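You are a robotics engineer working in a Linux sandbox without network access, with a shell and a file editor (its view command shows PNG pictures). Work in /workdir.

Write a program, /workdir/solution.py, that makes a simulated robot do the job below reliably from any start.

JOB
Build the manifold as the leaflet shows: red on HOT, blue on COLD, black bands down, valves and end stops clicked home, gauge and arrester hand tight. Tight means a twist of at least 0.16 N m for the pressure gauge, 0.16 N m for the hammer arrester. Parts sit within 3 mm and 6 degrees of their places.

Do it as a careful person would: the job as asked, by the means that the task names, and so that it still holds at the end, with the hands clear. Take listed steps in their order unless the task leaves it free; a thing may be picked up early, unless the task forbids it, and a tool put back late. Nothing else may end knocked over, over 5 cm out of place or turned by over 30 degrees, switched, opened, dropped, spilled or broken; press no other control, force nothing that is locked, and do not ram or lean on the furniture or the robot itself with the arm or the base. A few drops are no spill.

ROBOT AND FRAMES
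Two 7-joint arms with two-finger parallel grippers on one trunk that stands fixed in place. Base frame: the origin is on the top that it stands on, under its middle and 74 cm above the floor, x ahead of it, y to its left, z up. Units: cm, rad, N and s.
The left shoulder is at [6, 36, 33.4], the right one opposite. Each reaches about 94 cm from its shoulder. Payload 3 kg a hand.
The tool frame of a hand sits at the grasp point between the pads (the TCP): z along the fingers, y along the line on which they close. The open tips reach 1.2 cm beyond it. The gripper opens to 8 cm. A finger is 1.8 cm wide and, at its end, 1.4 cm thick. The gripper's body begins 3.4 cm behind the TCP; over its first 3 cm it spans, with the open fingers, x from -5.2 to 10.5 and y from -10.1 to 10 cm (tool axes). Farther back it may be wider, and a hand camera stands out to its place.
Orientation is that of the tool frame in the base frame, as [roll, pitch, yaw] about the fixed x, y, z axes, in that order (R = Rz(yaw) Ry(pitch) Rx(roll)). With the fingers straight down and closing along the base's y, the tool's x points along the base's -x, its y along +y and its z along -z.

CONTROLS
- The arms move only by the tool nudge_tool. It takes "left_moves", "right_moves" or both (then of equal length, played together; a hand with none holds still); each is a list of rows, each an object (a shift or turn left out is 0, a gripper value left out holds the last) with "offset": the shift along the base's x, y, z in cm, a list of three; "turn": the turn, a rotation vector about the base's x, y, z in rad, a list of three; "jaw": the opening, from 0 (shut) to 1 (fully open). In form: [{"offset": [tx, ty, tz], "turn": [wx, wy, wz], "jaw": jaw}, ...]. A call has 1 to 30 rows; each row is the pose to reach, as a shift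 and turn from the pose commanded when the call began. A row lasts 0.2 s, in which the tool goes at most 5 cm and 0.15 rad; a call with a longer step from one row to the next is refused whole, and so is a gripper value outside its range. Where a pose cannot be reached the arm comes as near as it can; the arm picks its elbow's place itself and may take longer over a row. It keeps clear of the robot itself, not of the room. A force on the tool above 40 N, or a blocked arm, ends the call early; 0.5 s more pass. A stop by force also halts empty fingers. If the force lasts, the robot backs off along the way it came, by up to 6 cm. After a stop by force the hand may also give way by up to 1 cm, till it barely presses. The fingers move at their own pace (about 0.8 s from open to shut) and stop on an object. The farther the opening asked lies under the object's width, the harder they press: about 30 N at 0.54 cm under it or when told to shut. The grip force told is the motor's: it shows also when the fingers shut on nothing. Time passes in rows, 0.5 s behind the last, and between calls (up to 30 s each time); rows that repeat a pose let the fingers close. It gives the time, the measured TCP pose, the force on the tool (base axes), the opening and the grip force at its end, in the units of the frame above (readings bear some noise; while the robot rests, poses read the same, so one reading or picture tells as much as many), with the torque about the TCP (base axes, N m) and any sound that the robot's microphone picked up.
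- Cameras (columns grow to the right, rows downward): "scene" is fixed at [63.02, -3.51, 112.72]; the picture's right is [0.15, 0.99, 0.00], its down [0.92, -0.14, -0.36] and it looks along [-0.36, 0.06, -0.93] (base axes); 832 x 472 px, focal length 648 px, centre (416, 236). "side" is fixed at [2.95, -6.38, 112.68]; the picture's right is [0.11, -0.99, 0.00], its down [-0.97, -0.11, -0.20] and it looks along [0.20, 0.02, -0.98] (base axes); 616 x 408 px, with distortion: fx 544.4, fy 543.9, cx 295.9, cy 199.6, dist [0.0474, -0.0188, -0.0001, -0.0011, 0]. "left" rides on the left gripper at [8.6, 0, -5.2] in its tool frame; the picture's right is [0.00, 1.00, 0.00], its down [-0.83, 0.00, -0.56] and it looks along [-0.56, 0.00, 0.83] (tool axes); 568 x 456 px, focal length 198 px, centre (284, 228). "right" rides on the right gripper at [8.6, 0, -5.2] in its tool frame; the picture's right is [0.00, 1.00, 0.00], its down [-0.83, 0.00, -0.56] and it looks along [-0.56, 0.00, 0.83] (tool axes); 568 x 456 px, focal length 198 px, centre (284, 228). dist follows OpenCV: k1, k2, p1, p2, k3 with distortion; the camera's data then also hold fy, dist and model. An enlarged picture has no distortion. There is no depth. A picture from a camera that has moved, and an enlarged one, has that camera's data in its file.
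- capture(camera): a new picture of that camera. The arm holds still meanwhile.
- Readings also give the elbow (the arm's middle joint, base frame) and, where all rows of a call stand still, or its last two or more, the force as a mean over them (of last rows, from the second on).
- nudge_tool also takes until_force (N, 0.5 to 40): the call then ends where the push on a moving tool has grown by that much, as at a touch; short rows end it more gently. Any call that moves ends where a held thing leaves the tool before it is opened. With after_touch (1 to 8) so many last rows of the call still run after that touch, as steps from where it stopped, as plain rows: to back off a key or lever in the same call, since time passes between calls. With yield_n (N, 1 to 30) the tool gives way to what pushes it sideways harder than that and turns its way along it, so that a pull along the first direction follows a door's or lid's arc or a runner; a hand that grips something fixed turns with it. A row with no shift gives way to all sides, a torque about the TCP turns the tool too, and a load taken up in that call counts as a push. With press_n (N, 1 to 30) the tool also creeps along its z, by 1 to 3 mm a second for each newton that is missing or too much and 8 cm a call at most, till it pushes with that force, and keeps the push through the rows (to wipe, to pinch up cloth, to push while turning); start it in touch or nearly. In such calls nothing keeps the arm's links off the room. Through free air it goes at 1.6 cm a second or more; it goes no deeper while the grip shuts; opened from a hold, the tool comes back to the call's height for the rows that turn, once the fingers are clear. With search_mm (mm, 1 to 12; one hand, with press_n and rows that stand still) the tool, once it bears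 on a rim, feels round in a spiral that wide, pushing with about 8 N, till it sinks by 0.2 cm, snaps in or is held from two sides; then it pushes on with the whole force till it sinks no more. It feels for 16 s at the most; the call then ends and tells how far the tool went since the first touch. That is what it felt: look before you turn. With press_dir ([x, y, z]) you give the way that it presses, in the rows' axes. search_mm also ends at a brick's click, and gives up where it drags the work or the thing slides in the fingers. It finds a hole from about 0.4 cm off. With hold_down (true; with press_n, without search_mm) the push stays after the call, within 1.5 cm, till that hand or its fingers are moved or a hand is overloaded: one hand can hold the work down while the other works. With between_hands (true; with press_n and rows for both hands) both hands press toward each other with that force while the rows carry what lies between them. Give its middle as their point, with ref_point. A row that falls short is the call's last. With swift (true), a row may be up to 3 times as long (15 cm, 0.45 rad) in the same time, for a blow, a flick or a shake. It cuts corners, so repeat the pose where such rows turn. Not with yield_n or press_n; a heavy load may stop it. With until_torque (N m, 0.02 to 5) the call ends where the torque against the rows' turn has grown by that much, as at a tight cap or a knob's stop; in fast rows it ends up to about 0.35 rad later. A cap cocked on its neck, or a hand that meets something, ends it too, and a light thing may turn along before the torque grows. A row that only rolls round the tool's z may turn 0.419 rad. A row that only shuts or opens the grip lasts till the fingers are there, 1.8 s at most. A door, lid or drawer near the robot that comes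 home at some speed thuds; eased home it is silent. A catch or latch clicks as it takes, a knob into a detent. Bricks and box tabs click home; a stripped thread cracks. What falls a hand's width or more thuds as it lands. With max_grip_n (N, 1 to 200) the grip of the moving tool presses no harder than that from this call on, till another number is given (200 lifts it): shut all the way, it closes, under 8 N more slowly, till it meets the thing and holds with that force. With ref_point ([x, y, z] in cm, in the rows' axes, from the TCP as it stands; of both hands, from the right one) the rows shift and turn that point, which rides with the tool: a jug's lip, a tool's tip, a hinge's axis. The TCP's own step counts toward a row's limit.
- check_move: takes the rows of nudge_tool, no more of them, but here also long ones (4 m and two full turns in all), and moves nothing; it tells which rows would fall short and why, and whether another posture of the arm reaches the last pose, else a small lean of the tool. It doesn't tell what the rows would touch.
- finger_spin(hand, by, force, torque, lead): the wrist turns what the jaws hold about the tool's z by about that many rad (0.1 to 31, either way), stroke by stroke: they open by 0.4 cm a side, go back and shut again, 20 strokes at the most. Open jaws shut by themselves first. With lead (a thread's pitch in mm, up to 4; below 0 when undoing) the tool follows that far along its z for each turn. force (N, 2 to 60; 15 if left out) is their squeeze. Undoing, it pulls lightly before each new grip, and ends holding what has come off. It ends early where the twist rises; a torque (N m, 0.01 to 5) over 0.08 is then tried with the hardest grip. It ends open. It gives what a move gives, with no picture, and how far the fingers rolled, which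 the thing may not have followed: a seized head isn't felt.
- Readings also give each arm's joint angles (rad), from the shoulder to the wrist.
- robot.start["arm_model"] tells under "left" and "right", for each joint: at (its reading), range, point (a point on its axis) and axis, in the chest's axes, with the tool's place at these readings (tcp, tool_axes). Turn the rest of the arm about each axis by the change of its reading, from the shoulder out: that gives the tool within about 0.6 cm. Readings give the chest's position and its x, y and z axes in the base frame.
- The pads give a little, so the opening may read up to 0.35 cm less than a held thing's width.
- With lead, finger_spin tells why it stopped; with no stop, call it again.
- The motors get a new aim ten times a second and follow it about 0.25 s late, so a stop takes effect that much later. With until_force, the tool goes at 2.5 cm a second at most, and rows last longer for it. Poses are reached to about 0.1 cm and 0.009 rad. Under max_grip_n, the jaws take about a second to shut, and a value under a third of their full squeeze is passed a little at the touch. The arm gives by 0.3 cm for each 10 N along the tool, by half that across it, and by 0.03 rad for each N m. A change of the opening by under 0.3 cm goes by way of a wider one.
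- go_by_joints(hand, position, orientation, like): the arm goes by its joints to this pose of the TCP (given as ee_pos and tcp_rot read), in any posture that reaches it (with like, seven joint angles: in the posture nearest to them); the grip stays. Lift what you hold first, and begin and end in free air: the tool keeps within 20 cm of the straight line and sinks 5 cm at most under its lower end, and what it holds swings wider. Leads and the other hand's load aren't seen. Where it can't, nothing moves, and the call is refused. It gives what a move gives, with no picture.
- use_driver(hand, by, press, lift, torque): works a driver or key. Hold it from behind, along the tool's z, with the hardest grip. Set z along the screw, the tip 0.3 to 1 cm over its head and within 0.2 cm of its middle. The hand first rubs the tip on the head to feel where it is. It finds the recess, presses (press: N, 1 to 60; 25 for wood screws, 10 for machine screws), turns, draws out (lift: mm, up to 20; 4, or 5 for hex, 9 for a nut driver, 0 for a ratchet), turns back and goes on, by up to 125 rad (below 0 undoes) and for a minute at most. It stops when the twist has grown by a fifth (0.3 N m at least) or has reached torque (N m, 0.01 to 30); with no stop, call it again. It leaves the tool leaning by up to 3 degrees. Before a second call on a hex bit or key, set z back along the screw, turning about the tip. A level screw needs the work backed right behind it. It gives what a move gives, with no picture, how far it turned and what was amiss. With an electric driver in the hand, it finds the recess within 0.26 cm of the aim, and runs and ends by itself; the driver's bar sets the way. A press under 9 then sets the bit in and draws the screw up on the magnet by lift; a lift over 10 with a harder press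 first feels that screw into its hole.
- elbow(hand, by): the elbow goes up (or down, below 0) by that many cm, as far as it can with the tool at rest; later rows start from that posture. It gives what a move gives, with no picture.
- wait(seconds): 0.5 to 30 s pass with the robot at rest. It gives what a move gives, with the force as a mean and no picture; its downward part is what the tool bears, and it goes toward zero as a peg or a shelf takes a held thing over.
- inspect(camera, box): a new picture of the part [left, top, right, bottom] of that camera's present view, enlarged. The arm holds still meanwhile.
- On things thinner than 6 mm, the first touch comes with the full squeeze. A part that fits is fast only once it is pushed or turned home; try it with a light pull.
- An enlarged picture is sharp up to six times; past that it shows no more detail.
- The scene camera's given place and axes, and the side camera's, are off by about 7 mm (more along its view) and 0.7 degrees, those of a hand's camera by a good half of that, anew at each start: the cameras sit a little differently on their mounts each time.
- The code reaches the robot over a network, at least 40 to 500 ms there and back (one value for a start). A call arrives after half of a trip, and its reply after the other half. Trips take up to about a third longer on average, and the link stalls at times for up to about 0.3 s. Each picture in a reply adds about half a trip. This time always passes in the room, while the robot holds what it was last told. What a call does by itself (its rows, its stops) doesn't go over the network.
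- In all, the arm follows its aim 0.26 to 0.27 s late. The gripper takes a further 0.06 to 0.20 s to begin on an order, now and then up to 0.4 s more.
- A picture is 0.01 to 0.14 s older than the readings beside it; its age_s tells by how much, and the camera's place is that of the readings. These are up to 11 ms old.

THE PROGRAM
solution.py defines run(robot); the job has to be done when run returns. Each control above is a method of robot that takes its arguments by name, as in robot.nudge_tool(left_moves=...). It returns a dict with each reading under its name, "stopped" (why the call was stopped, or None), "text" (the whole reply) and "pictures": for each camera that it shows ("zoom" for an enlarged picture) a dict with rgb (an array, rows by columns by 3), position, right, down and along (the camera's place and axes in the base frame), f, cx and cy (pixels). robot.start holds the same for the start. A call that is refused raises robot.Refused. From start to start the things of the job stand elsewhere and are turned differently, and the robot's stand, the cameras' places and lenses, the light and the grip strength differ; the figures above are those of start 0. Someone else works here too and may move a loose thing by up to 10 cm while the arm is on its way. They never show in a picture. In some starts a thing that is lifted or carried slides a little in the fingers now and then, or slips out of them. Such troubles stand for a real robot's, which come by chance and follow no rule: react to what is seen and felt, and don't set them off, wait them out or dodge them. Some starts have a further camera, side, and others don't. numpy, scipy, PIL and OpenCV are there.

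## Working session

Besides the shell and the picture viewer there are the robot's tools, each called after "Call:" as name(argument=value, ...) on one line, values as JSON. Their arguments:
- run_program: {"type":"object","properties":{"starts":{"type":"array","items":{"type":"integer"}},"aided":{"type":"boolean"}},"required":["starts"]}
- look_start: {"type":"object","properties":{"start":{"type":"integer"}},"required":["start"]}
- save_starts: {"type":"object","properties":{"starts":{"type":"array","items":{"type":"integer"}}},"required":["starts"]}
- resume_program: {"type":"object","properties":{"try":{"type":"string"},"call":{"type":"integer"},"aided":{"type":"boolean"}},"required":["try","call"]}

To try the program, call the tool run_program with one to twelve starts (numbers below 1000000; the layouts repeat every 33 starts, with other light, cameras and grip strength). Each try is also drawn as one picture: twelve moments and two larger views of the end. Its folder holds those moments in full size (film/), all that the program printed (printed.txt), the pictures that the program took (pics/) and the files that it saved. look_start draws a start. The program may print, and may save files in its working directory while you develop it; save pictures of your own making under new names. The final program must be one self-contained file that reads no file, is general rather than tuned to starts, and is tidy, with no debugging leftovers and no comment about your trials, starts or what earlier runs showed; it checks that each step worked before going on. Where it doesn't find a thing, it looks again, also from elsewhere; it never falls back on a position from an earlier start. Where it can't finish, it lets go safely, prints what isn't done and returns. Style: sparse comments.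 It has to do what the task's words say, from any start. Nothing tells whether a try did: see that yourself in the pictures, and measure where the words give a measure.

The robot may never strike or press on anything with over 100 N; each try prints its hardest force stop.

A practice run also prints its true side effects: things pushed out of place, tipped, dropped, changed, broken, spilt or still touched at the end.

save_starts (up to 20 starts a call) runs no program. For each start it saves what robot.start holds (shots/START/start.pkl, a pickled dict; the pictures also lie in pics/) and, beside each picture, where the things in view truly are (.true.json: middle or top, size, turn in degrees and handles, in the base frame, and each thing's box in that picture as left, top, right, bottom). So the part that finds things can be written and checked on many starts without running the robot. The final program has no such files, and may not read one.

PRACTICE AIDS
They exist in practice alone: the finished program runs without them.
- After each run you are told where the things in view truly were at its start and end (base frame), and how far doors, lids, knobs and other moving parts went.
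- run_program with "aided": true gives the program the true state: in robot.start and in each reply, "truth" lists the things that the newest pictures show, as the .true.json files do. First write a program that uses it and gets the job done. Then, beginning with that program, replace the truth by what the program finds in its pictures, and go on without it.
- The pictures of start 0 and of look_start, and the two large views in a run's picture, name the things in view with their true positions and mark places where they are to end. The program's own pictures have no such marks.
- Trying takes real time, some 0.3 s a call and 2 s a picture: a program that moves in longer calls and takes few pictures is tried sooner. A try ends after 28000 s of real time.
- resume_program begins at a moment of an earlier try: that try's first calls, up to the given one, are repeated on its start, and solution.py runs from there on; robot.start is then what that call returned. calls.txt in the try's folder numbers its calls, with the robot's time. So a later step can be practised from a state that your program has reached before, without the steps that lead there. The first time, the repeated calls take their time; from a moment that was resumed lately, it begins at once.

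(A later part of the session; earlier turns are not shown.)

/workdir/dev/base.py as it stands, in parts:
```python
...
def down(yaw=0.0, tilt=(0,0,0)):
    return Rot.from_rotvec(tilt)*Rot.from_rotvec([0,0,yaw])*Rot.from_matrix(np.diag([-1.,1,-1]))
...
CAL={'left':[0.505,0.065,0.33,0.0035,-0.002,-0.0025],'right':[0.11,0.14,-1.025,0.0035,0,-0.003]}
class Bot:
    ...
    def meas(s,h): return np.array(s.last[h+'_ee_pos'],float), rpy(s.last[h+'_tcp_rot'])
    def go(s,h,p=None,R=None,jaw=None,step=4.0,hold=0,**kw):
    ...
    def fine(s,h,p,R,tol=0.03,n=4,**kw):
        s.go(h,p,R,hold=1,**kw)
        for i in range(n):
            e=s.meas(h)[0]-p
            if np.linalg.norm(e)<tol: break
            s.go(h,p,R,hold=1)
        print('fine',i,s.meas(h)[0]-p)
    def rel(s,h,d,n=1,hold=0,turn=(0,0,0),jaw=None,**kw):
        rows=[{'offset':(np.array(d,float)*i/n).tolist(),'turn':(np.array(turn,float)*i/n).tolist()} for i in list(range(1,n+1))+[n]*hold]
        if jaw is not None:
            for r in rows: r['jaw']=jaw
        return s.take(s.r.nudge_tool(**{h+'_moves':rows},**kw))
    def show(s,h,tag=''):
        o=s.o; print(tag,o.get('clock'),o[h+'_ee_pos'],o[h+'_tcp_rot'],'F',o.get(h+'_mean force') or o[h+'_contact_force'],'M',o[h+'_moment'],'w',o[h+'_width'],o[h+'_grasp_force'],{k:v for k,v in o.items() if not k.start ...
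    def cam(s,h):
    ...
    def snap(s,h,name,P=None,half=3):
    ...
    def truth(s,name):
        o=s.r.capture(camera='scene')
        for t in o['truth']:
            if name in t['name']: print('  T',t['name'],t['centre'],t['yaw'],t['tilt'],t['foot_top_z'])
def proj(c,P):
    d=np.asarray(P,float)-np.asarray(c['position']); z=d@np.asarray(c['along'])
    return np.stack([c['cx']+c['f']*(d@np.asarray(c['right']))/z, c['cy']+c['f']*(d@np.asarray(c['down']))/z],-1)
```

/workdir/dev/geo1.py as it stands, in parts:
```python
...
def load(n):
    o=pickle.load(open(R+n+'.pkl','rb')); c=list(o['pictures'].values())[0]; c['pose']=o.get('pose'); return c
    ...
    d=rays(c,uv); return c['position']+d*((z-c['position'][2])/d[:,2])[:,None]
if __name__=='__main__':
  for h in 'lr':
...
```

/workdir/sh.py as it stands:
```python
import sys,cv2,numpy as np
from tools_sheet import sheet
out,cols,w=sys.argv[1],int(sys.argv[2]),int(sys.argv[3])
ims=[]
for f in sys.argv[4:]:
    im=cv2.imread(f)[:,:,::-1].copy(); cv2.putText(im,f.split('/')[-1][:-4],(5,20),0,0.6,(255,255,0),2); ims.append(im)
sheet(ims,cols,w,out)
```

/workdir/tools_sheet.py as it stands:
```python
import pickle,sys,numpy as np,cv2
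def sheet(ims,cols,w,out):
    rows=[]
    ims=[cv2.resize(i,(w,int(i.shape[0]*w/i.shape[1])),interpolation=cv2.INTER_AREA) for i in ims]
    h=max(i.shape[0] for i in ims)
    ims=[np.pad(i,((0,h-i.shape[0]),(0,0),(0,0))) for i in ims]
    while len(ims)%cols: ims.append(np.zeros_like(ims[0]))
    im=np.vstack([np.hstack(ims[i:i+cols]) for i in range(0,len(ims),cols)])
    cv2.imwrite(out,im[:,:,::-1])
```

Call:
run_program(starts=[2], aided=true)

```text
start 2: the program ran to its end; ended at 79 s after 62 calls; force stops 0; side effects: none; picture: runs/012_start2/film.png
truly, at the start (base frame, cm): red riser pipe middle [50.0, -34.5, 4.8], turned -90.0 degrees; blue riser pipe middle [50.0, -27.5, 4.8], turned -90.0 degrees; blue riser pipe middle [50.0, -20.5, 4.8], turned -90.0 degrees; red riser pipe middle [42.5, -34.5, 4.8], turned -90.0 degrees; blue riser pipe middle [42.5, -27.5, 4.8], turned -90.0 degrees; red riser pipe middle [42.5, -20.5, 4.8], turned -90.0 degrees; red stop valve middle [27.1, 40.2, 3.9], turned -124.0 degrees; blue stop valve middle [28.5, 32.0, 3.9], turned -90.0 degrees; blue stop valve middle [28.5, 25.0, 3.9], turned -90.0 degrees; red stop valve middle [35.7, 40.7, 3.9], turned -156.0 degrees; blue stop valve middle [36.0, 32.0, 3.9], turned -90.0 degrees; red stop valve middle [36.0, 25.0, 3.9], turned -90.0 degrees; push-fit end stop middle [27.5, -20.5, 2.2], turned -90.0 degrees; push-fit end stop middle [31.6, -27.9, 2.2], turned -84.0 degrees; push-fit end stop middle [24.2, -33.6, 2.2], turned 24.0 degrees; push-fit end stop middle [36.9, -16.9, 2.2], turned 152.0 degrees
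truly, at the end (base frame, cm): red riser pipe middle [50.0, -34.5, 4.8], turned -90.0 degrees; blue riser pipe middle [50.0, -27.5, 4.8], turned -90.0 degrees; blue riser pipe middle [50.0, -20.5, 4.8], turned -90.0 degrees; red riser pipe middle [42.5, -34.5, 4.8], turned -90.0 degrees; blue riser pipe middle [42.5, -27.5, 4.8], turned -90.0 degrees; red riser pipe middle [42.5, -20.5, 4.8], turned -90.0 degrees; red stop valve middle [27.2, 40.2, 3.9], turned -124.0 degrees; blue stop valve middle [28.5, 32.0, 3.9], turned -90.0 degrees; blue stop valve middle [28.5, 25.0, 3.9], turned -90.0 degrees; red stop valve middle [35.7, 40.7, 3.9], turned -156.0 degrees; blue stop valve middle [32.3, 5.5, 10.7], turned -91.0 degrees; red stop valve middle [40.0, 21.1, 2.8], turned 168.0 degrees; push-fit end stop middle [27.5, -20.5, 2.2], turned -90.0 degrees; push-fit end stop middle [31.6, -27.9, 2.2], turned -84.0 degrees; push-fit end stop middle [24.2, -33.6, 2.2], turned 24.0 degrees; push-fit end stop middle [36.9, -16.9, 2.2], turned 152.0 degrees
62, 11.47] [3.141, -0.003, -3.14] F [-0.24, -0.17, 0.31] M [0.03, -0.02, -0.06] w 0.01 22.2 {}
21 43.8 [42.24, 5.61, 11.32] [3.141, -0.003, -3.14] F [-0.33, 0.05, -0.42] M [-0.02, 0.0, -0.02] w 0.01 22.1 {}
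22 45.1 [42.24, 5.51, 11.13] [3.141, -0.003, -3.14] F [-0.19, -0.03, 0.11] M [-0.01, 0.01, 0.02] w 0.01 22.7 {}
23 46.4 [42.25, 5.5, 11.12] [3.141, -0.002, -3.14] F [-1.35, 1.16, 4.91] M [0.03, -0.02, -0.01] w 0.01 22.3 {}
24 47.6 [42.24, 5.5, 11.12] [-3.14, 0.0, -3.14] F [-0.41, -0.41, 8.53] M [0.01, 0.02, 0.02] w 0.01 22.3 {}
25 48.9 [42.25, 5.5, 11.12] [-3.14, 0.0, 3.141] F [-5.11, 1.03, 15.18] M [0.05, 0.03, 0.02] w 0.01 22.6 {}
26 50.2 [42.25, 5.5, 11.12] [-3.14, 0.0, 3.141] F [-6.41, 2.78, 19.8] M [0.02, 0.07, 0.03] w 0.01 22.2 {}
27 51.4 [42.25, 5.5, 11.12] [-3.14, 0.0, 3.141] F [-9.29, 4.4, 27.98] M [0.07, 0.07, 0.02] w 0.01 22.8 {}
28 52.7 [42.26, 5.5, 11.12] [-3.14, 0.0, 3.141] F [-13.08, 6.14, 33.52] M [0.07, 0.11, 0.06] w 0.01 22.9 {}
  T red stop valve [27.2, 40.2, 3.9] -124.0 0 [0.9, 6.9]
  T red stop valve [35.7, 40.7, 3.9] -156.0 0 [0.9, 6.9]
  T red stop valve [40.0, 21.1, 2.8] 167.0 91 [0.4, 5.1]
open 55.0 [42.26, 5.5, 11.12] [-3.142, -0.004, -3.14] F [-0.07, 0.0, 0.41] M [0.03, -0.02, 0.01] w 3.98 0.1 {}
fine 1 [-0.02  0.05  0.04]
grip 62.0 [36.48, 32.05, 6.36] [3.14, 0.0, -3.14] F [-0.16, -0.11, 1.18] M [-0.03, -0.01, -0.04] w 2.37 32.2 {}
lift 63.6 [36.27, 31.66, 18.12] [3.14, 0.0, -3.138] F [-0.48, 0.22, -1.02] M [-0.01, 0.01, 0.01] w 2.37 32.0 {}
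fine 3 [ 0.13 -0.03 -0.02]
   ! stopped stopped in row 5 (left hand): it sank and bears again, or is held from two sides; the commanded pose is now the measured one
   ! heard snap
search 75.6 [32.83, 5.47, 13.09] [3.133, 0.005, 3.138] F [-0.53, 0.99, 6.27] M [0.09, 0.01, 0.08] w 2.37 31.7 {'the left tool went since the first touch': [-0.02, -0.02, -1.41], 'heard': 'snap'}
  T blue stop valve [28.5, 32.0, 3.9] -90.0 0 [0.9, 6.9]
  T blue stop valve [28.5, 25.0, 3.9] -90.0 0 [0.9, 6.9]
  T blue stop valve [32.3, 5.5, 10.7] -91.0 2 [7.6, 13.8]
open 77.2 [32.84, 5.47, 13.08] [3.133, 0.005, 3.138] F [-0.23, 0.11, 0.27] M [0.01, -0.02, -0.01] w 3.95 0.1 {}
  T red stop valve [27.2, 40.2, 3.9] -124.0 0 [0.9, 6.9]
  T blue stop valve [28.5, 32.0, 3.9] -90.0 0 [0.9, 6.9]
  T blue stop valve [28.5, 25.0, 3.9] -90.0 0 [0.9, 6.9]
  T red stop valve [35.7, 40.7, 3.9] -156.0 0 [0.9, 6.9]
  T blue stop valve [32.3, 5.5, 10.7] -91.0 2 [7.6, 13.8]
  T red stop valve [40.0, 21.1, 2.8] 168.0 91 [0.4, 5.2]
```

```bash
cd /workdir; R=$(ls -d runs/*/ | tail -1); cat $R/printed.txt | cut -c1-400
```

```text
fine 3 [ 0.04  0.02 -0.01]
grip 8.4 [36.53, 25.01, 6.34] [-3.141, 0.0, 3.142] F [-0.35, -0.27, 1.39] M [0.01, 0.02, -0.01] w 2.39 31.8 {}
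lift 10.1 [36.36, 25.11, 17.87] [3.135, -0.003, -3.141] F [-0.75, 0.06, 1.03] M [0.0, 0.04, 0.02] w 0.01 22.3 {}
   ! stopped stopped in row 1 (left hand): the held thing left the tool; the commanded pose is now the measured one
fine 2 [0.   0.02 0.  ]
0 17.0 [42.31, 5.61, 15.43] [3.141, -0.003, -3.14] F [0.37, 0.01, -0.23] M [-0.02, -0.01, 0.03] w 0.01 22.2 {}
1 18.3 [42.21, 5.53, 15.21] [3.141, -0.003, -3.14] F [-0.21, -0.06, 0.02] M [0.01, -0.01, 0.0] w 0.01 22.0 {}
2 19.6 [42.19, 5.53, 15.13] [3.141, -0.003, -3.14] F [0.27, 0.05, 0.07] M [-0.03, -0.02, 0.02] w 0.01 22.3 {}
3 20.8 [42.28, 5.62, 14.93] [3.141, -0.003, -3.14] F [-0.18, -0.3, 0.1] M [0.0, -0.01, 0.04] w 0.01 22.3 {}
4 22.1 [42.29, 5.63, 14.71] [3.141, -0.003, -3.14] F [0.18, -0.02, -0.02] M [0.0, -0.01, -0.02] w 0.01 21.8 {}
5 23.4 [42.33, 5.64, 14.52] [3.141, -0.003, -3.14] F [-0.02, -0.12, 0.08] M [-0.01, 0.01, 0.02] w 0.01 22.1 {}
6 24.7 [42.19, 5.57, 14.28] [3.141, -0.003, -3.14] F [0.03, -0.13, 0.26] M [-0.02, 0.0, 0.0] w 0.01 22.1 {}
7 26.0 [42.19, 5.62, 14.12] [3.141, -0.003, -3.14] F [0.19, 0.13, -0.01] M [0.0, 0.0, 0.0] w 0.01 22.3 {}
8 27.3 [42.18, 5.72, 13.98] [3.141, -0.003, -3.14] F [0.22, -0.26, 0.01] M [-0.01, -0.03, 0.0] w 0.01 22.2 {}
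9 28.6 [42.19, 5.71, 13.68] [3.141, -0.003, -3.14] F [0.2, -0.1, 0.0] M [0.02, -0.02, 0.04] w 0.01 22.3 {}
10 29.8 [42.25, 5.59, 13.44] [3.141, -0.003, -3.14] F [0.12, -0.18, -0.2] M [0.0, 0.02, 0.0] w 0.01 22.2 {}
11 31.1 [42.25, 5.6, 13.34] [3.141, -0.003, -3.14] F [0.1, -0.2, 0.06] M [0.03, 0.0, 0.01] w 0.01 22.3 {}
12 32.4 [42.16, 5.58, 13.1] [3.141, -0.003, -3.14] F [0.03, 0.21, 0.41] M [0.01, -0.04, -0.02] w 0.01 21.8 {}
13 33.7 [42.18, 5.58, 12.87] [3.141, -0.003, -3.14] F [0.06, -0.05, -0.19] M [0.01, -0.01, -0.03] w 0.01 22.0 {}
14 35.0 [42.27, 5.57, 12.66] [3.141, -0.003, -3.14] F [0.14, 0.11, -0.13] M [0.01, 0.01, -0.05] w 0.01 22.4 {}
15 36.2 [42.15, 5.48, 12.56] [3.141, -0.003, -3.14] F [-0.08, -0.29, 0.07] M [0.01, -0.01, -0.01] w 0.01 22.4 {}
16 37.5 [42.25, 5.49, 12.28] [3.141, -0.003, -3.14] F [0.11, -0.19, 0.22] M [-0.02, 0.0, 0.0] w 0.01 22.1 {}
17 38.8 [42.21, 5.53, 12.14] [3.141, -0.003, -3.14] F [0.1, 0.26, -0.03] M [0.01, 0.02, 0.03] w 0.01 22.1 {}
18 40.0 [42.25, 5.64, 11.9] [3.141, -0.003, -3.14] F [-0.26, 0.17, 0.25] M [-0.02, 0.03, 0.0] w 0.01 22.6 {}
19 41.3 [42.22, 5.63, 11.67] [3.141, -0.003, -3.14] F [0.14, 0.13, 0.05] M [-0.02, 0.01, 0.01] w 0.01 22.3 {}
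20 42.6 [42.22, 5.62, 11.47] [3.141, -0.003, -3.14] F [-0.24, -0.17, 0.31] M [0.03, -0.02, -0.06] w 0.01 22.2 {}
21 43.8 [42.24, 5.61, 11.32] [3.141, -0.003, -3.14] F [-0.33, 0.05, -0.42] M [-0.02, 0.0, -0.02] w 0.01 22.1 {}
22 45.1 [42.24, 5.51, 11.13] [3.141, -0.003, -3.14] F [-0.19, -0.03, 0.11] M [-0.01, 0.01, 0.02] w 0.01 22.7 {}
23 46.4 [42.25, 5.5, 11.12] [3.141, -0.002, -3.14] F [-1.35, 1.16, 4.91] M [0.03, -0.02, -0.01] w 0.01 22.3 {}
24 47.6 [42.24, 5.5, 11.12] [-3.14, 0.0, -3.14] F [-0.41, -0.41, 8.53] M [0.01, 0.02, 0.02] w 0.01 22.3 {}
25 48.9 [42.25, 5.5, 11.12] [-3.14, 0.0, 3.141] F [-5.11, 1.03, 15.18] M [0.05, 0.03, 0.02] w 0.01 22.6 {}
26 50.2 [42.25, 5.5, 11.12] [-3.14, 0.0, 3.141] F [-6.41, 2.78, 19.8] M [0.02, 0.07, 0.03] w 0.01 22.2 {}
27 51.4 [42.25, 5.5, 11.12] [-3.14, 0.0, 3.141] F [-9.29, 4.4, 27.98] M [0.07, 0.07, 0.02] w 0.01 22.8 {}
28 52.7 [42.26, 5.5, 11.12] [-3.14, 0.0, 3.141] F [-13.08, 6.14, 33.52] M [0.07, 0.11, 0.06] w 0.01 22.9 {}
  T red stop valve [27.2, 40.2, 3.9] -124.0 0 [0.9, 6.9]
  T red stop valve [35.7, 40.7, 3.9] -156.0 0 [0.9, 6.9]
  T red stop valve [40.0, 21.1, 2.8] 167.0 91 [0.4, 5.1]
open 55.0 [42.26, 5.5, 11.12] [-3.142, -0.004, -3.14] F [-0.07, 0.0, 0.41] M [0.03, -0.02, 0.01] w 3.98 0.1 {}
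fine 1 [-0.02  0.05  0.04]
grip 62.0 [36.48, 32.05, 6.36] [3.14, 0.0, -3.14] F [-0.16, -0.11, 1.18] M [-0.03, -0.01, -0.04] w 2.37 32.2 {}
lift 63.6 [36.27, 31.66, 18.12] [3.14, 0.0, -3.138] F [-0.48, 0.22, -1.02] M [-0.01, 0.01, 0.01] w 2.37 32.0 {}
fine 3 [ 0.13 -0.03 -0.02]
   ! stopped stopped in row 5 (left hand): it sank and bears again, or is held from two sides; the commanded pose is now the measured one
   ! heard snap
search 75.6 [32.83, 5.47, 13.09] [3.133, 0.005, 3.138] F [-0.53, 0.99, 6.27] M [0.09, 0.01, 0.08] w 2.37 31.7 {'the left tool went since the first touch': [-0.02, -0.02, -1.41], 'heard': 'snap'}
  T blue stop valve [28.5, 32.0, 3.9] -90.0 0 [0.9, 6.9]
  T blue stop valve [28.5, 25.0, 3.9] -90.0 0 [0.9, 6.9]
  T blue stop valve [32.3, 5.5, 10.7] -91.0 2 [7.6, 13.8]
open 77.2 [32.84, 5.47, 13.08] [3.133, 0.005, 3.138] F [-0.23, 0.11, 0.27] M [0.01, -0.02, -0.01] w 3.95 0.1 {}
  T red stop valve [27.2, 40.2, 3.9] -124.0 0 [0.9, 6.9]
  T blue stop valve [28.5, 32.0, 3.9] -90.0 0 [0.9, 6.9]
  T blue stop valve [28.5, 25.0, 3.9] -90.0 0 [0.9, 6.9]
  T red stop valve [35.7, 40.7, 3.9] -156.0 0 [0.9, 6.9]
  T blue stop valve [32.3, 5.5, 10.7] -91.0 2 [7.6, 13.8]
  T red stop valve [40.0, 21.1, 2.8] 168.0 91 [0.4, 5.2]
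```

```bash
cd /workdir
cat > dev/geo4.py <<'E'
import sys; sys.path.insert(0,'dev')
from base import *
import glob
def loadcam(f):
    o=pickle.load(open(f,'rb'))
    if 'rgb' in o: return o
    q=list(o['pictures'].values())[0]; h='left' if f.split('/')[-1][0]=='l' else 'right'
    p,R=o['pose']; A=R.as_matrix()@M; x=np.array(CAL[h]); A2=A@Rot.from_rotvec(x[3:]).as_matrix()
    return dict(position=p+R.apply([8.6,0,-5.15])+A@x[:3],right=A2[:,0],down=A2[:,1],along=A2[:,2],f=q['f'],cx=q['cx'],cy=q['cy'],rgb=q['rgb'])
def ortho(c,o,ex,ey,w,h,s):
    g=np.asarray(o,float)+np.arange(int(w*s))[None,:,None]/s*np.asarray(ex,float)+np.arange(int(h*s))[:,None,None]/s*np.asarray(ey,float)
    uv=(proj(c,g)-0.5).astype(np.float32); im=cv2.remap(c['rgb'],uv[...,0],uv[...,1],cv2.INTER_CUBIC)
    return im
def grid(im,s,x0,dx,y0,dy,st=1):
    im=im.copy()
    for i in range(0,int(im.shape[1]/s)+1,st):
        im[::3,min(int(i*s),im.shape[1]-1)]=(0,255,255); cv2.putText(im,f'{x0+dx*i:g}',(int(i*s)+2,12),0,.4,(255,255,0),1)
    for i in range(0,int(im.shape[0]/s)+1,st):
        im[min(int(i*s),im.shape[0]-1),::3]=(0,255,255); cv2.putText(im,f'{y0+dy*i:g}',(2,int(i*s)+12),0,.4,(255,255,0),1)
    return im
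if __name__=='__main__':
    from scipy import ndimage as ndi
    fs=[f for f in sorted(glob.glob('runs/010_start2/*.pkl')) if 'a.pkl' not in f]
    cs=[loadcam(f) for f in fs]
    out=[]
    for z in(7.0,8.0,9.0):
        ims=[ortho(c,[54,42,z],[0,-1,0],[-1,0,0],34,26,16).astype(float) for c in cs]
        a=np.array(ims); a[a.sum(3)==0]=np.nan
        out.append(grid(np.nan_to_num(np.nanmedian(a,0)).astype(np.uint8),16,42,-1,54,-1,2))
    cv2.imwrite('v/a.png',np.hstack(out)[:,:,::-1])
E
python3 dev/geo4.py 2>/dev/null
```

```text
(no output)
```

View /workdir/v/a.png

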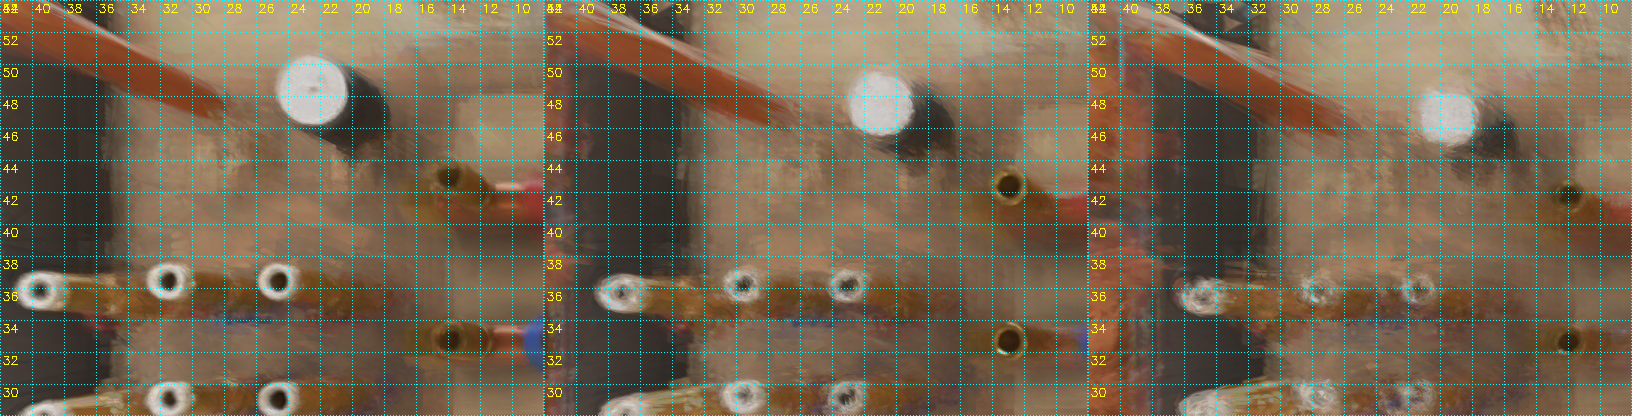

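```bash
cd /workdir; cat dev/base.py - > solution.py <<'E'
def run(robot):
    b=Bot(robot); h='left'; R=down(0)
    b.go(h,[48,30,28],R,hold=2); b.snap(h,'g0'); 
    b.go(h,[56,30,28],R,hold=2); b.snap(h,'g1',[48,30,6],10)
    b.go(h,[47,38,25],down(1.57),hold=2); b.snap(h,'g2',[48,30,6],10)
    b.go(h,[42,22,24],down(1.57),hold=2)
    b.go(h,[42,10,16],down(1.57,(0.5,0,0)),hold=2); b.snap(h,'g3',[48.4,22.9,4],4.5); b.snap(h,'g4',[48.5,36.5,6.5],8)
    b.go(h,[42,10,22],R); b.go(h,[46,13,18],R,hold=2); b.snap(h,'p0',[42.3,13,8],2.5)
    b.go(h,[40,13,18],R,hold=2);  b.snap(h,'p1',[32.7,13,8],2.5); b.snap(h,'p2',[42.3,13,7],3)
    b.go(h,[50,20,30],R)
    h='right'
    b.go(h,[36.9,-16.9,20],R,jaw=0.5); b.fine(h,[36.9,-16.9,2.7],R,tol=.08)
    b.rel(h,[0,0,0],jaw=0); b.show(h,'grip')
    b.go(h,[36.9,-16.9,25],R,hold=2); b.show(h,'lift'); p=b.meas(h)[0]
    b.snap(h,'e0',p,2.5)
    b.go(h,[45,-8,30],R,hold=2); p=b.meas(h)[0]
    b.go('left',[45,16,27],down(-1.571,(-1.0,0,0)),hold=2)
    b.snap('left','e1',p,2.5); b.snap('left','h1',p+[0,0,8],14)
    b.go(h,[45,-8,30],down(1.571),hold=2)
    b.snap('left','e2',p,2.5); b.snap('left','h2',p+[0,0,8],14)
    b.go(h,[45,-8,30],down(1.571,(0.9,0,0)),hold=2)
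    b.snap('left','e3',p,2.5)
    b.go(h,[36.9,-16.9,25],R); b.go(h,[36.9,-16.9,5],R); b.go(h,[36.9,-16.9,2.5],R,until_force=3); b.rel(h,[0,0,0],jaw=0.5)
    b.go(h,[36.9,-16.9,16],R); b.go(h,[42.5,-20.5,14],R); b.fine(h,[42.5,-20.5,7.6],R,tol=.08)
    b.rel(h,[0,0,0],jaw=0); b.show(h,'grip')
    b.go(h,[42.5,-20.5,12],R,step=1); b.go(h,[42.5,-20.5,20],R,hold=2); b.show(h,'lift'); p=b.meas(h)[0]
    b.snap(h,'r0',p-[0,0,2.5],4.5)
    b.go(h,[45,-8,30],R,hold=2); p=b.meas(h)[0]
    b.snap('left','r1',p-[0,0,2.5],5.5)
E
```

```text
(no output)
```

Call:
run_program(starts=[2], aided=true)

```text
start 2: the program ran to its end; ended at 72 s after 52 calls; force stops 5, the hardest at 50 N; side effects: mf pipe5 is still touched; picture: runs/013_start2/film.png
truly, at the start (base frame, cm): red riser pipe middle [50.0, -34.5, 4.8], turned -90.0 degrees; blue riser pipe middle [50.0, -27.5, 4.8], turned -90.0 degrees; blue riser pipe middle [50.0, -20.5, 4.8], turned -90.0 degrees; red riser pipe middle [42.5, -34.5, 4.8], turned -90.0 degrees; blue riser pipe middle [42.5, -27.5, 4.8], turned -90.0 degrees; red riser pipe middle [42.5, -20.5, 4.8], turned -90.0 degrees; red stop valve middle [27.1, 40.2, 3.9], turned -124.0 degrees; blue stop valve middle [28.5, 32.0, 3.9], turned -90.0 degrees; blue stop valve middle [28.5, 25.0, 3.9], turned -90.0 degrees; red stop valve middle [35.7, 40.7, 3.9], turned -156.0 degrees; blue stop valve middle [36.0, 32.0, 3.9], turned -90.0 degrees; red stop valve middle [36.0, 25.0, 3.9], turned -90.0 degrees; push-fit end stop middle [27.5, -20.5, 2.2], turned -90.0 degrees; push-fit end stop middle [31.6, -27.9, 2.2], turned -84.0 degrees; push-fit end stop middle [24.2, -33.6, 2.2], turned 24.0 degrees; push-fit end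 stop middle [36.9, -16.9, 2.2], turned 152.0 degrees
truly, at the end (base frame, cm): red riser pipe middle [50.0, -34.5, 4.8], turned -90.0 degrees; blue riser pipe middle [50.0, -27.5, 4.8], turned -90.0 degrees; blue riser pipe middle [50.0, -20.5, 4.8], turned -90.0 degrees; red riser pipe middle [42.5, -34.5, 4.8], turned -90.0 degrees; blue riser pipe middle [42.5, -27.5, 4.8], turned -90.0 degrees; red riser pipe middle [45.2, -8.3, 27.1], turned -90.0 degrees; red stop valve middle [27.2, 40.2, 3.9], turned -124.0 degrees; blue stop valve middle [28.5, 32.0, 3.9], turned -90.0 degrees; blue stop valve middle [28.5, 25.0, 3.9], turned -90.0 degrees; red stop valve middle [35.7, 40.7, 3.9], turned -156.0 degrees; blue stop valve middle [36.0, 32.0, 3.9], turned -90.0 degrees; red stop valve middle [36.0, 25.0, 3.9], turned -90.0 degrees; push-fit end stop middle [27.5, -20.5, 2.2], turned -90.0 degrees; push-fit end stop middle [31.6, -27.9, 2.2], turned -84.0 degrees; push-fit end stop middle [24.2, -33.6, 2.2], turned 24.0 degrees; push-fit end stop middle [36.6, -17.0, 2.2], turned 152.0 degrees
   ! stopped stopped in row 6 (right hand): the force on the tool passed its limit at 40 N (the readings are from after the stop); the commanded pose is now the measured one
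   ! stopped stopped in row 2 (right hand): the force on the tool passed its limit at 50 N (the readings are from after the stop); the commanded pose is now the measured one
   ! stopped stopped in row 2 (right hand): the force on the tool passed its limit at 43 N (the readings are from after the stop); the commanded pose is now the measured one
   ! stopped stopped in row 2 (right hand): the force on the tool passed its limit at 47 N (the readings are from after the stop); the commanded pose is now the measured one
   ! stopped stopped in row 2 (right hand): the force on the tool passed its limit at 46 N (the readings are from after the stop); the commanded pose is now the measured one
fine 3 [0.16 0.19 1.32]
grip 31.7 [37.15, -16.58, 4.05] [3.105, 0.007, -3.131] F [-1.53, 1.62, 5.36] M [0.13, 0.01, 0.04] w 2.13 32.4 {'stops so far': '5, the hardest at 50 N'}
lift 34.0 [36.93, -17.19, 25.0] [-3.133, 0.002, 3.141] F [-0.64, -0.09, 0.12] M [0.02, -0.01, 0.01] w 2.13 31.5 {'stops so far': '5, the hardest at 50 N'}
   ! stopped stopped in row 1 (right hand): the force on the tool changed by as much as was asked; the commanded pose now lies on the row's line, as far along as the tool got
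fine 3 [0.04 0.01 0.06]
grip 66.0 [42.54, -20.49, 7.66] [3.136, -0.005, -3.136] F [0.18, -0.08, -0.1] M [0.01, -0.03, -0.01] w 1.22 32.0 {'stops so far': '5, the hardest at 50 N'}
lift 69.2 [42.34, -20.31, 19.95] [-3.141, 0.007, -3.141] F [-0.36, -0.3, 0.38] M [-0.03, 0.02, -0.01] w 1.22 32.1 {'stops so far': '5, the hardest at 50 N'}
```

```bash
cd /workdir; R=$(ls -d runs/*/ | tail -1); python3 sh.py v/a.png 4 440 $R/g1.png $R/g3.png $R/g4.png $R/p0.png $R/e0.png $R/e1.png $R/e2.png $R/e3.png $R/h1.png $R/h2.png $R/r0.png $R/r1.png
```

```text
(no output)
```

View /workdir/v/a.png

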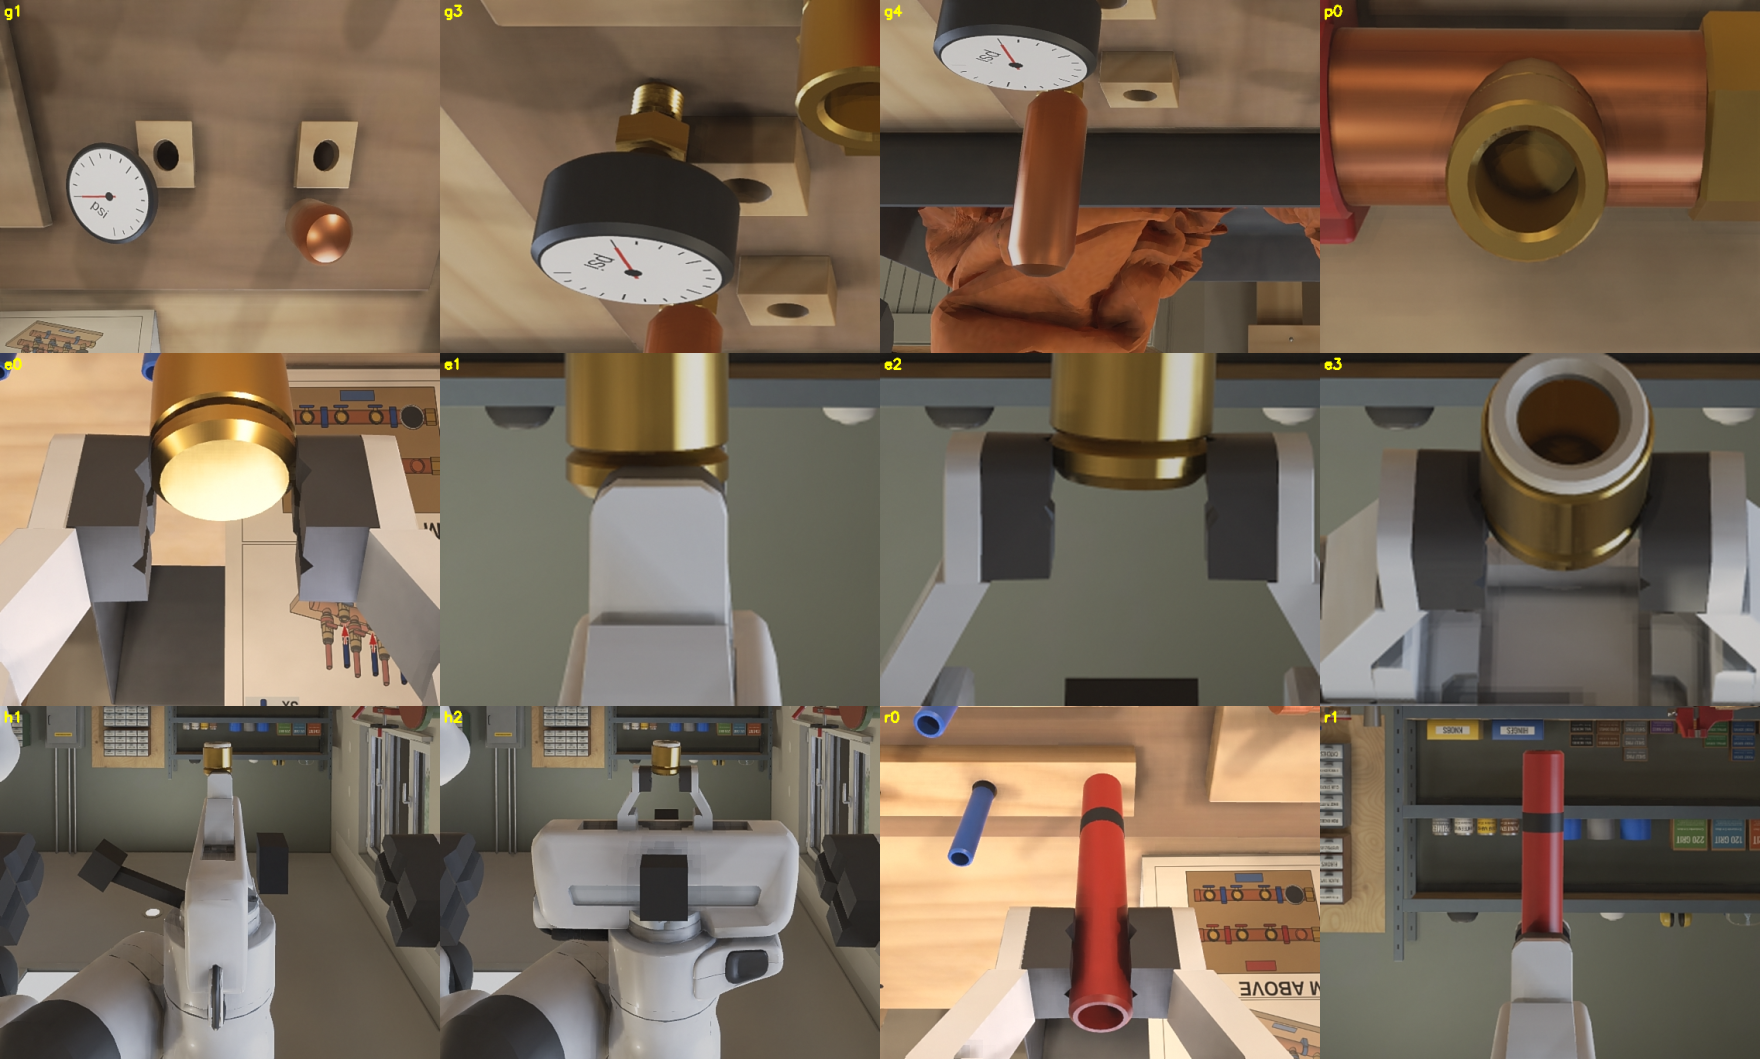

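```bash
cd /workdir; cat > dev/geo5.py <<'E'
import sys; sys.path.insert(0,'dev')
from geo4 import *
R='runs/013_start2/'
def toolview(n,ax,lo,w,h,s,hand='right',zs=-1):
    c=loadcam(R+n+'.pkl'); p,Rt=c['both'][hand]; A=Rt.as_matrix()
    im=ortho(c,p+A[:,ax]*lo[0]+A[:,2]*lo[1],A[:,ax],A[:,2],w,h,s)
    print(n,Rt.inv().apply(c['position']-p))
    return grid(im,s,lo[0],1,lo[1],1)
a=toolview('h1',0,(-8,-19),20,23,36); b=toolview('h2',1,(-13,-19),26,23,36)
cv2.imwrite('v/a.png',np.hstack([a,b])[:,:,::-1])
E
python3 dev/geo5.py
```

```text
h1 [-0.674 32.696  7.377]
h2 [-32.4    -0.188   7.283]
```

View /workdir/v/a.png

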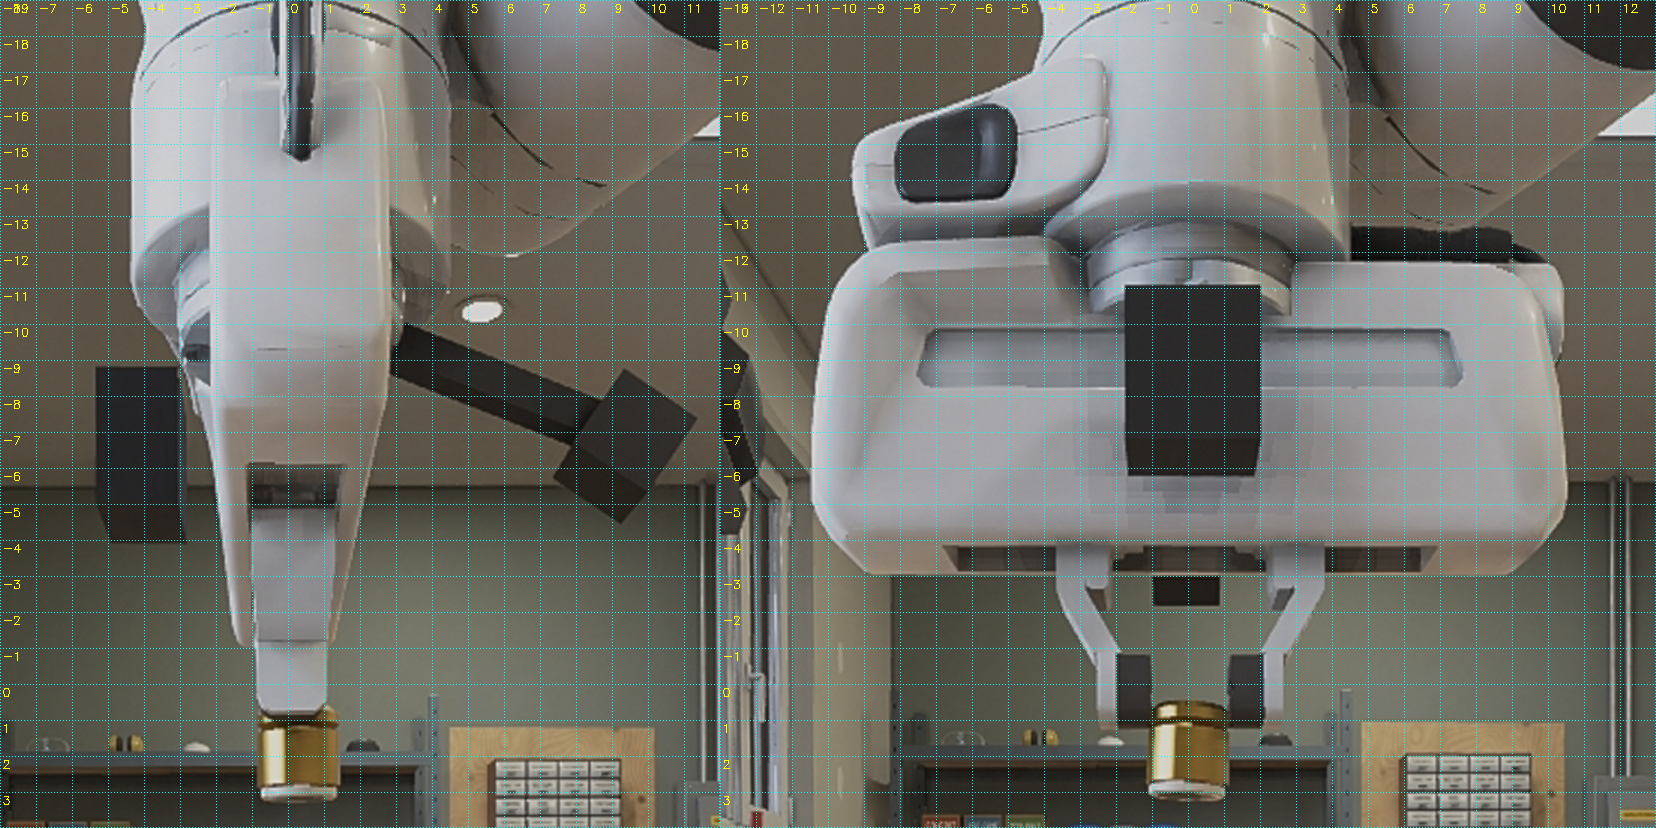

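```bash
cd /workdir
cat > dev/geo6.py <<'E'
import sys; sys.path.insert(0,'dev')
from geo4 import *
from scipy import ndimage as ndi
R='runs/013_start2/'
def tri(obs):
    A=np.zeros((3,3));b=np.zeros(3)
    for c,uv in obs:
        d=c['along']+c['right']*(uv[0]-c['cx'])/c['f']+c['down']*(uv[1]-c['cy'])/c['f']; d/=np.linalg.norm(d)
        P=np.eye(3)-np.outer(d,d); A+=P; b+=P@c['position']
    return np.linalg.solve(A,b)
k=568/440
g1,g3,g4,g2=[loadcam(R+n+'.pkl') for n in('g1','g3','g4','g2')]
G=tri([(g1,np.array([109,196.5])*k),(g3,np.array([633-440,272.5])*k)]); print(G)
Ar=tri([(g1,np.array([329,238])*k),(g4,np.array([1040-880,268])*k)]); print(Ar)
def side(c,P,lo,w,h,s):
    d=np.asarray(P)-c['position']; e=np.array([-d[1],d[0],0]); e/=np.linalg.norm(e)
    print('elev',np.degrees(np.arctan2(d[2],np.hypot(*d[:2]))))
    return grid(ortho(c,np.array([P[0],P[1],lo[1]])+e*lo[0],e,[0,0,-1],w,h,s),s,lo[0],1,lo[1],-1)
s=60
ims=[side(g3,G,(-3,13),6,13,s),side(g4,Ar,(-2,13),4,13,s)]
c=loadcam('runs/005_start2/../013_start2/g0.pkl'); ims.append(side(c,Ar,(-2,13),4,13,s))
c=loadcam(R+'r1.pkl'); p=c['both']['right'][0]; ims.append(side(c,p,(-2,p[2]+3),4,13,s))
c=loadcam('runs/011_start2/side.pkl'); p=c['both']['left'][0]+[.55,0,0]; ims.append(side(c,p,(-3,p[2]+3),6,13,s))
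c=loadcam(R+'p0.pkl'); im=grid(ortho(c,[44.3,15,8.1],[0,-1,0],[-1,0,0],4,13,s),s,15,-1,44.3,-1)
c=loadcam(R+'p2.pkl'); im[300:540]=grid(ortho(c,[44.3,15,8.1],[0,-1,0],[-1,0,0],4,4,s),s,15,-1,44.3,-1)
c=loadcam(R+'p1.pkl'); im[540:780]=grid(ortho(c,[34.7,15,8.1],[0,-1,0],[-1,0,0],4,4,s),s,15,-1,34.7,-1)
ims.append(im)
cv2.imwrite('v/a.png',np.hstack(ims)[:,:,::-1])
E
python3 dev/geo6.py
```

```text
[48.979 23.562  6.321]
[50.554 35.517 10.556]
elev -21.877665021960155
elev -8.760523638281729
elev -61.92434363415328
elev 12.560495325963805
elev -2.728291310919662
```

View /workdir/v/a.png

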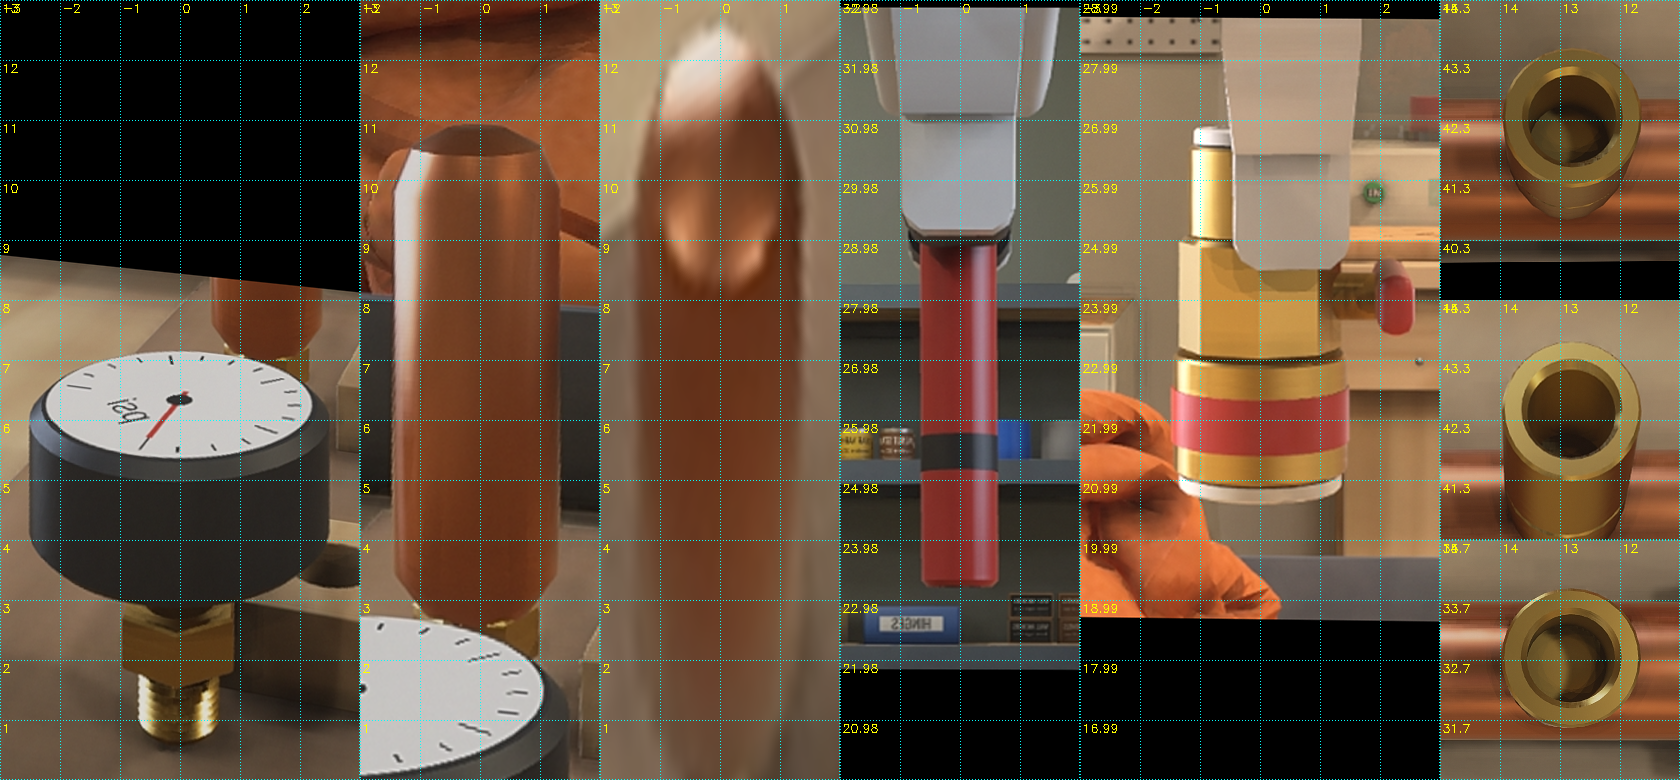

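```bash
cd /workdir
cat dev/base.py - > solution.py <<'E'
def run(robot):
    b=Bot(robot); R=down(0)
    def pick(h,x,y,z,j=0.5,up=18):
        b.go(h,[x,y,up],R,jaw=j)
        b.fine(h,[x,y,z+2.5],R,tol=.08,n=1)
        b.fine(h,[x,y,z],R,tol=.06,step=1)
        b.rel(h,[0,0,0],jaw=0); b.show(h,'grip')
        b.rel(h,[0,0,3],n=3)
        b.go(h,[x,y,up],R,hold=2); b.show(h,'lift')
        return b.o[h+'_width']>0.5
    def release(h,j=0.5):
        b.rel(h,[0,0,0],jaw=j); b.show(h,'open')
        b.rel(h,[0,0,5],n=2)
    def curve(h,st=0.2):
        for i in range(24):
            F=np.array(b.o.get(h+'_mean force',[0,0,0]))
            b.rel(h,[np.clip(F[0]*0.015,-.1,.1),np.clip(F[1]*0.015,-.1,.1),-st],hold=2); b.show(h,i)
            if b.o[h+'_contact_force'][2]>30 or b.o['stopped']: break
    h='left'
    if not pick(h,36.5,32,6.35): return
    b.go(h,[42.3,-1.5,18],R)
    b.fine(h,[42.3,-1.5,15.6],R,tol=.05,n=6)
    curve(h)
    b.truth('blue stop')
    b.rel(h,[0,0,0.8],hold=2); b.show(h,'relax')
    for d in([.3,0,0],[-.6,0,0],[.3,.3,0],[0,-.6,0],[0,.3,0],[0,0,.3],[0,0,-.3]):
        b.rel(h,d,hold=2); b.show(h,str(d))
    b.rel(h,[0,0,0],turn=[0,0,0.1],hold=2); b.show(h,'twist'); b.truth('blue stop')
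    b.rel(h,[0,0,0],turn=[0,0,-0.1],hold=2); b.show(h,'twist')
    release(h); b.go(h,[45,30,30],R); b.truth('blue stop')
    h='right'
    if not pick(h,42.5,-27.5,7.6,0.4,23): return
    b.go(h,[42.3,-1.5,23],R)
    b.fine(h,[42.3,-1.5,20.8],R,tol=.05,n=6)
    curve(h)
    release(h,0.4); b.truth('blue riser')
    b.go(h,[40,-20,25],R)
    if not pick(h,27.5,-20.5,2.7,0.5,25): return
    b.go(h,[42.3,-1.5,25],R)
    b.fine(h,[42.3,-1.5,21.7],R,tol=.05,n=6)
    curve(h)
    release(h); b.go(h,[45,-30,30],R); b.truth('')
E
```

```text
(no output)
```

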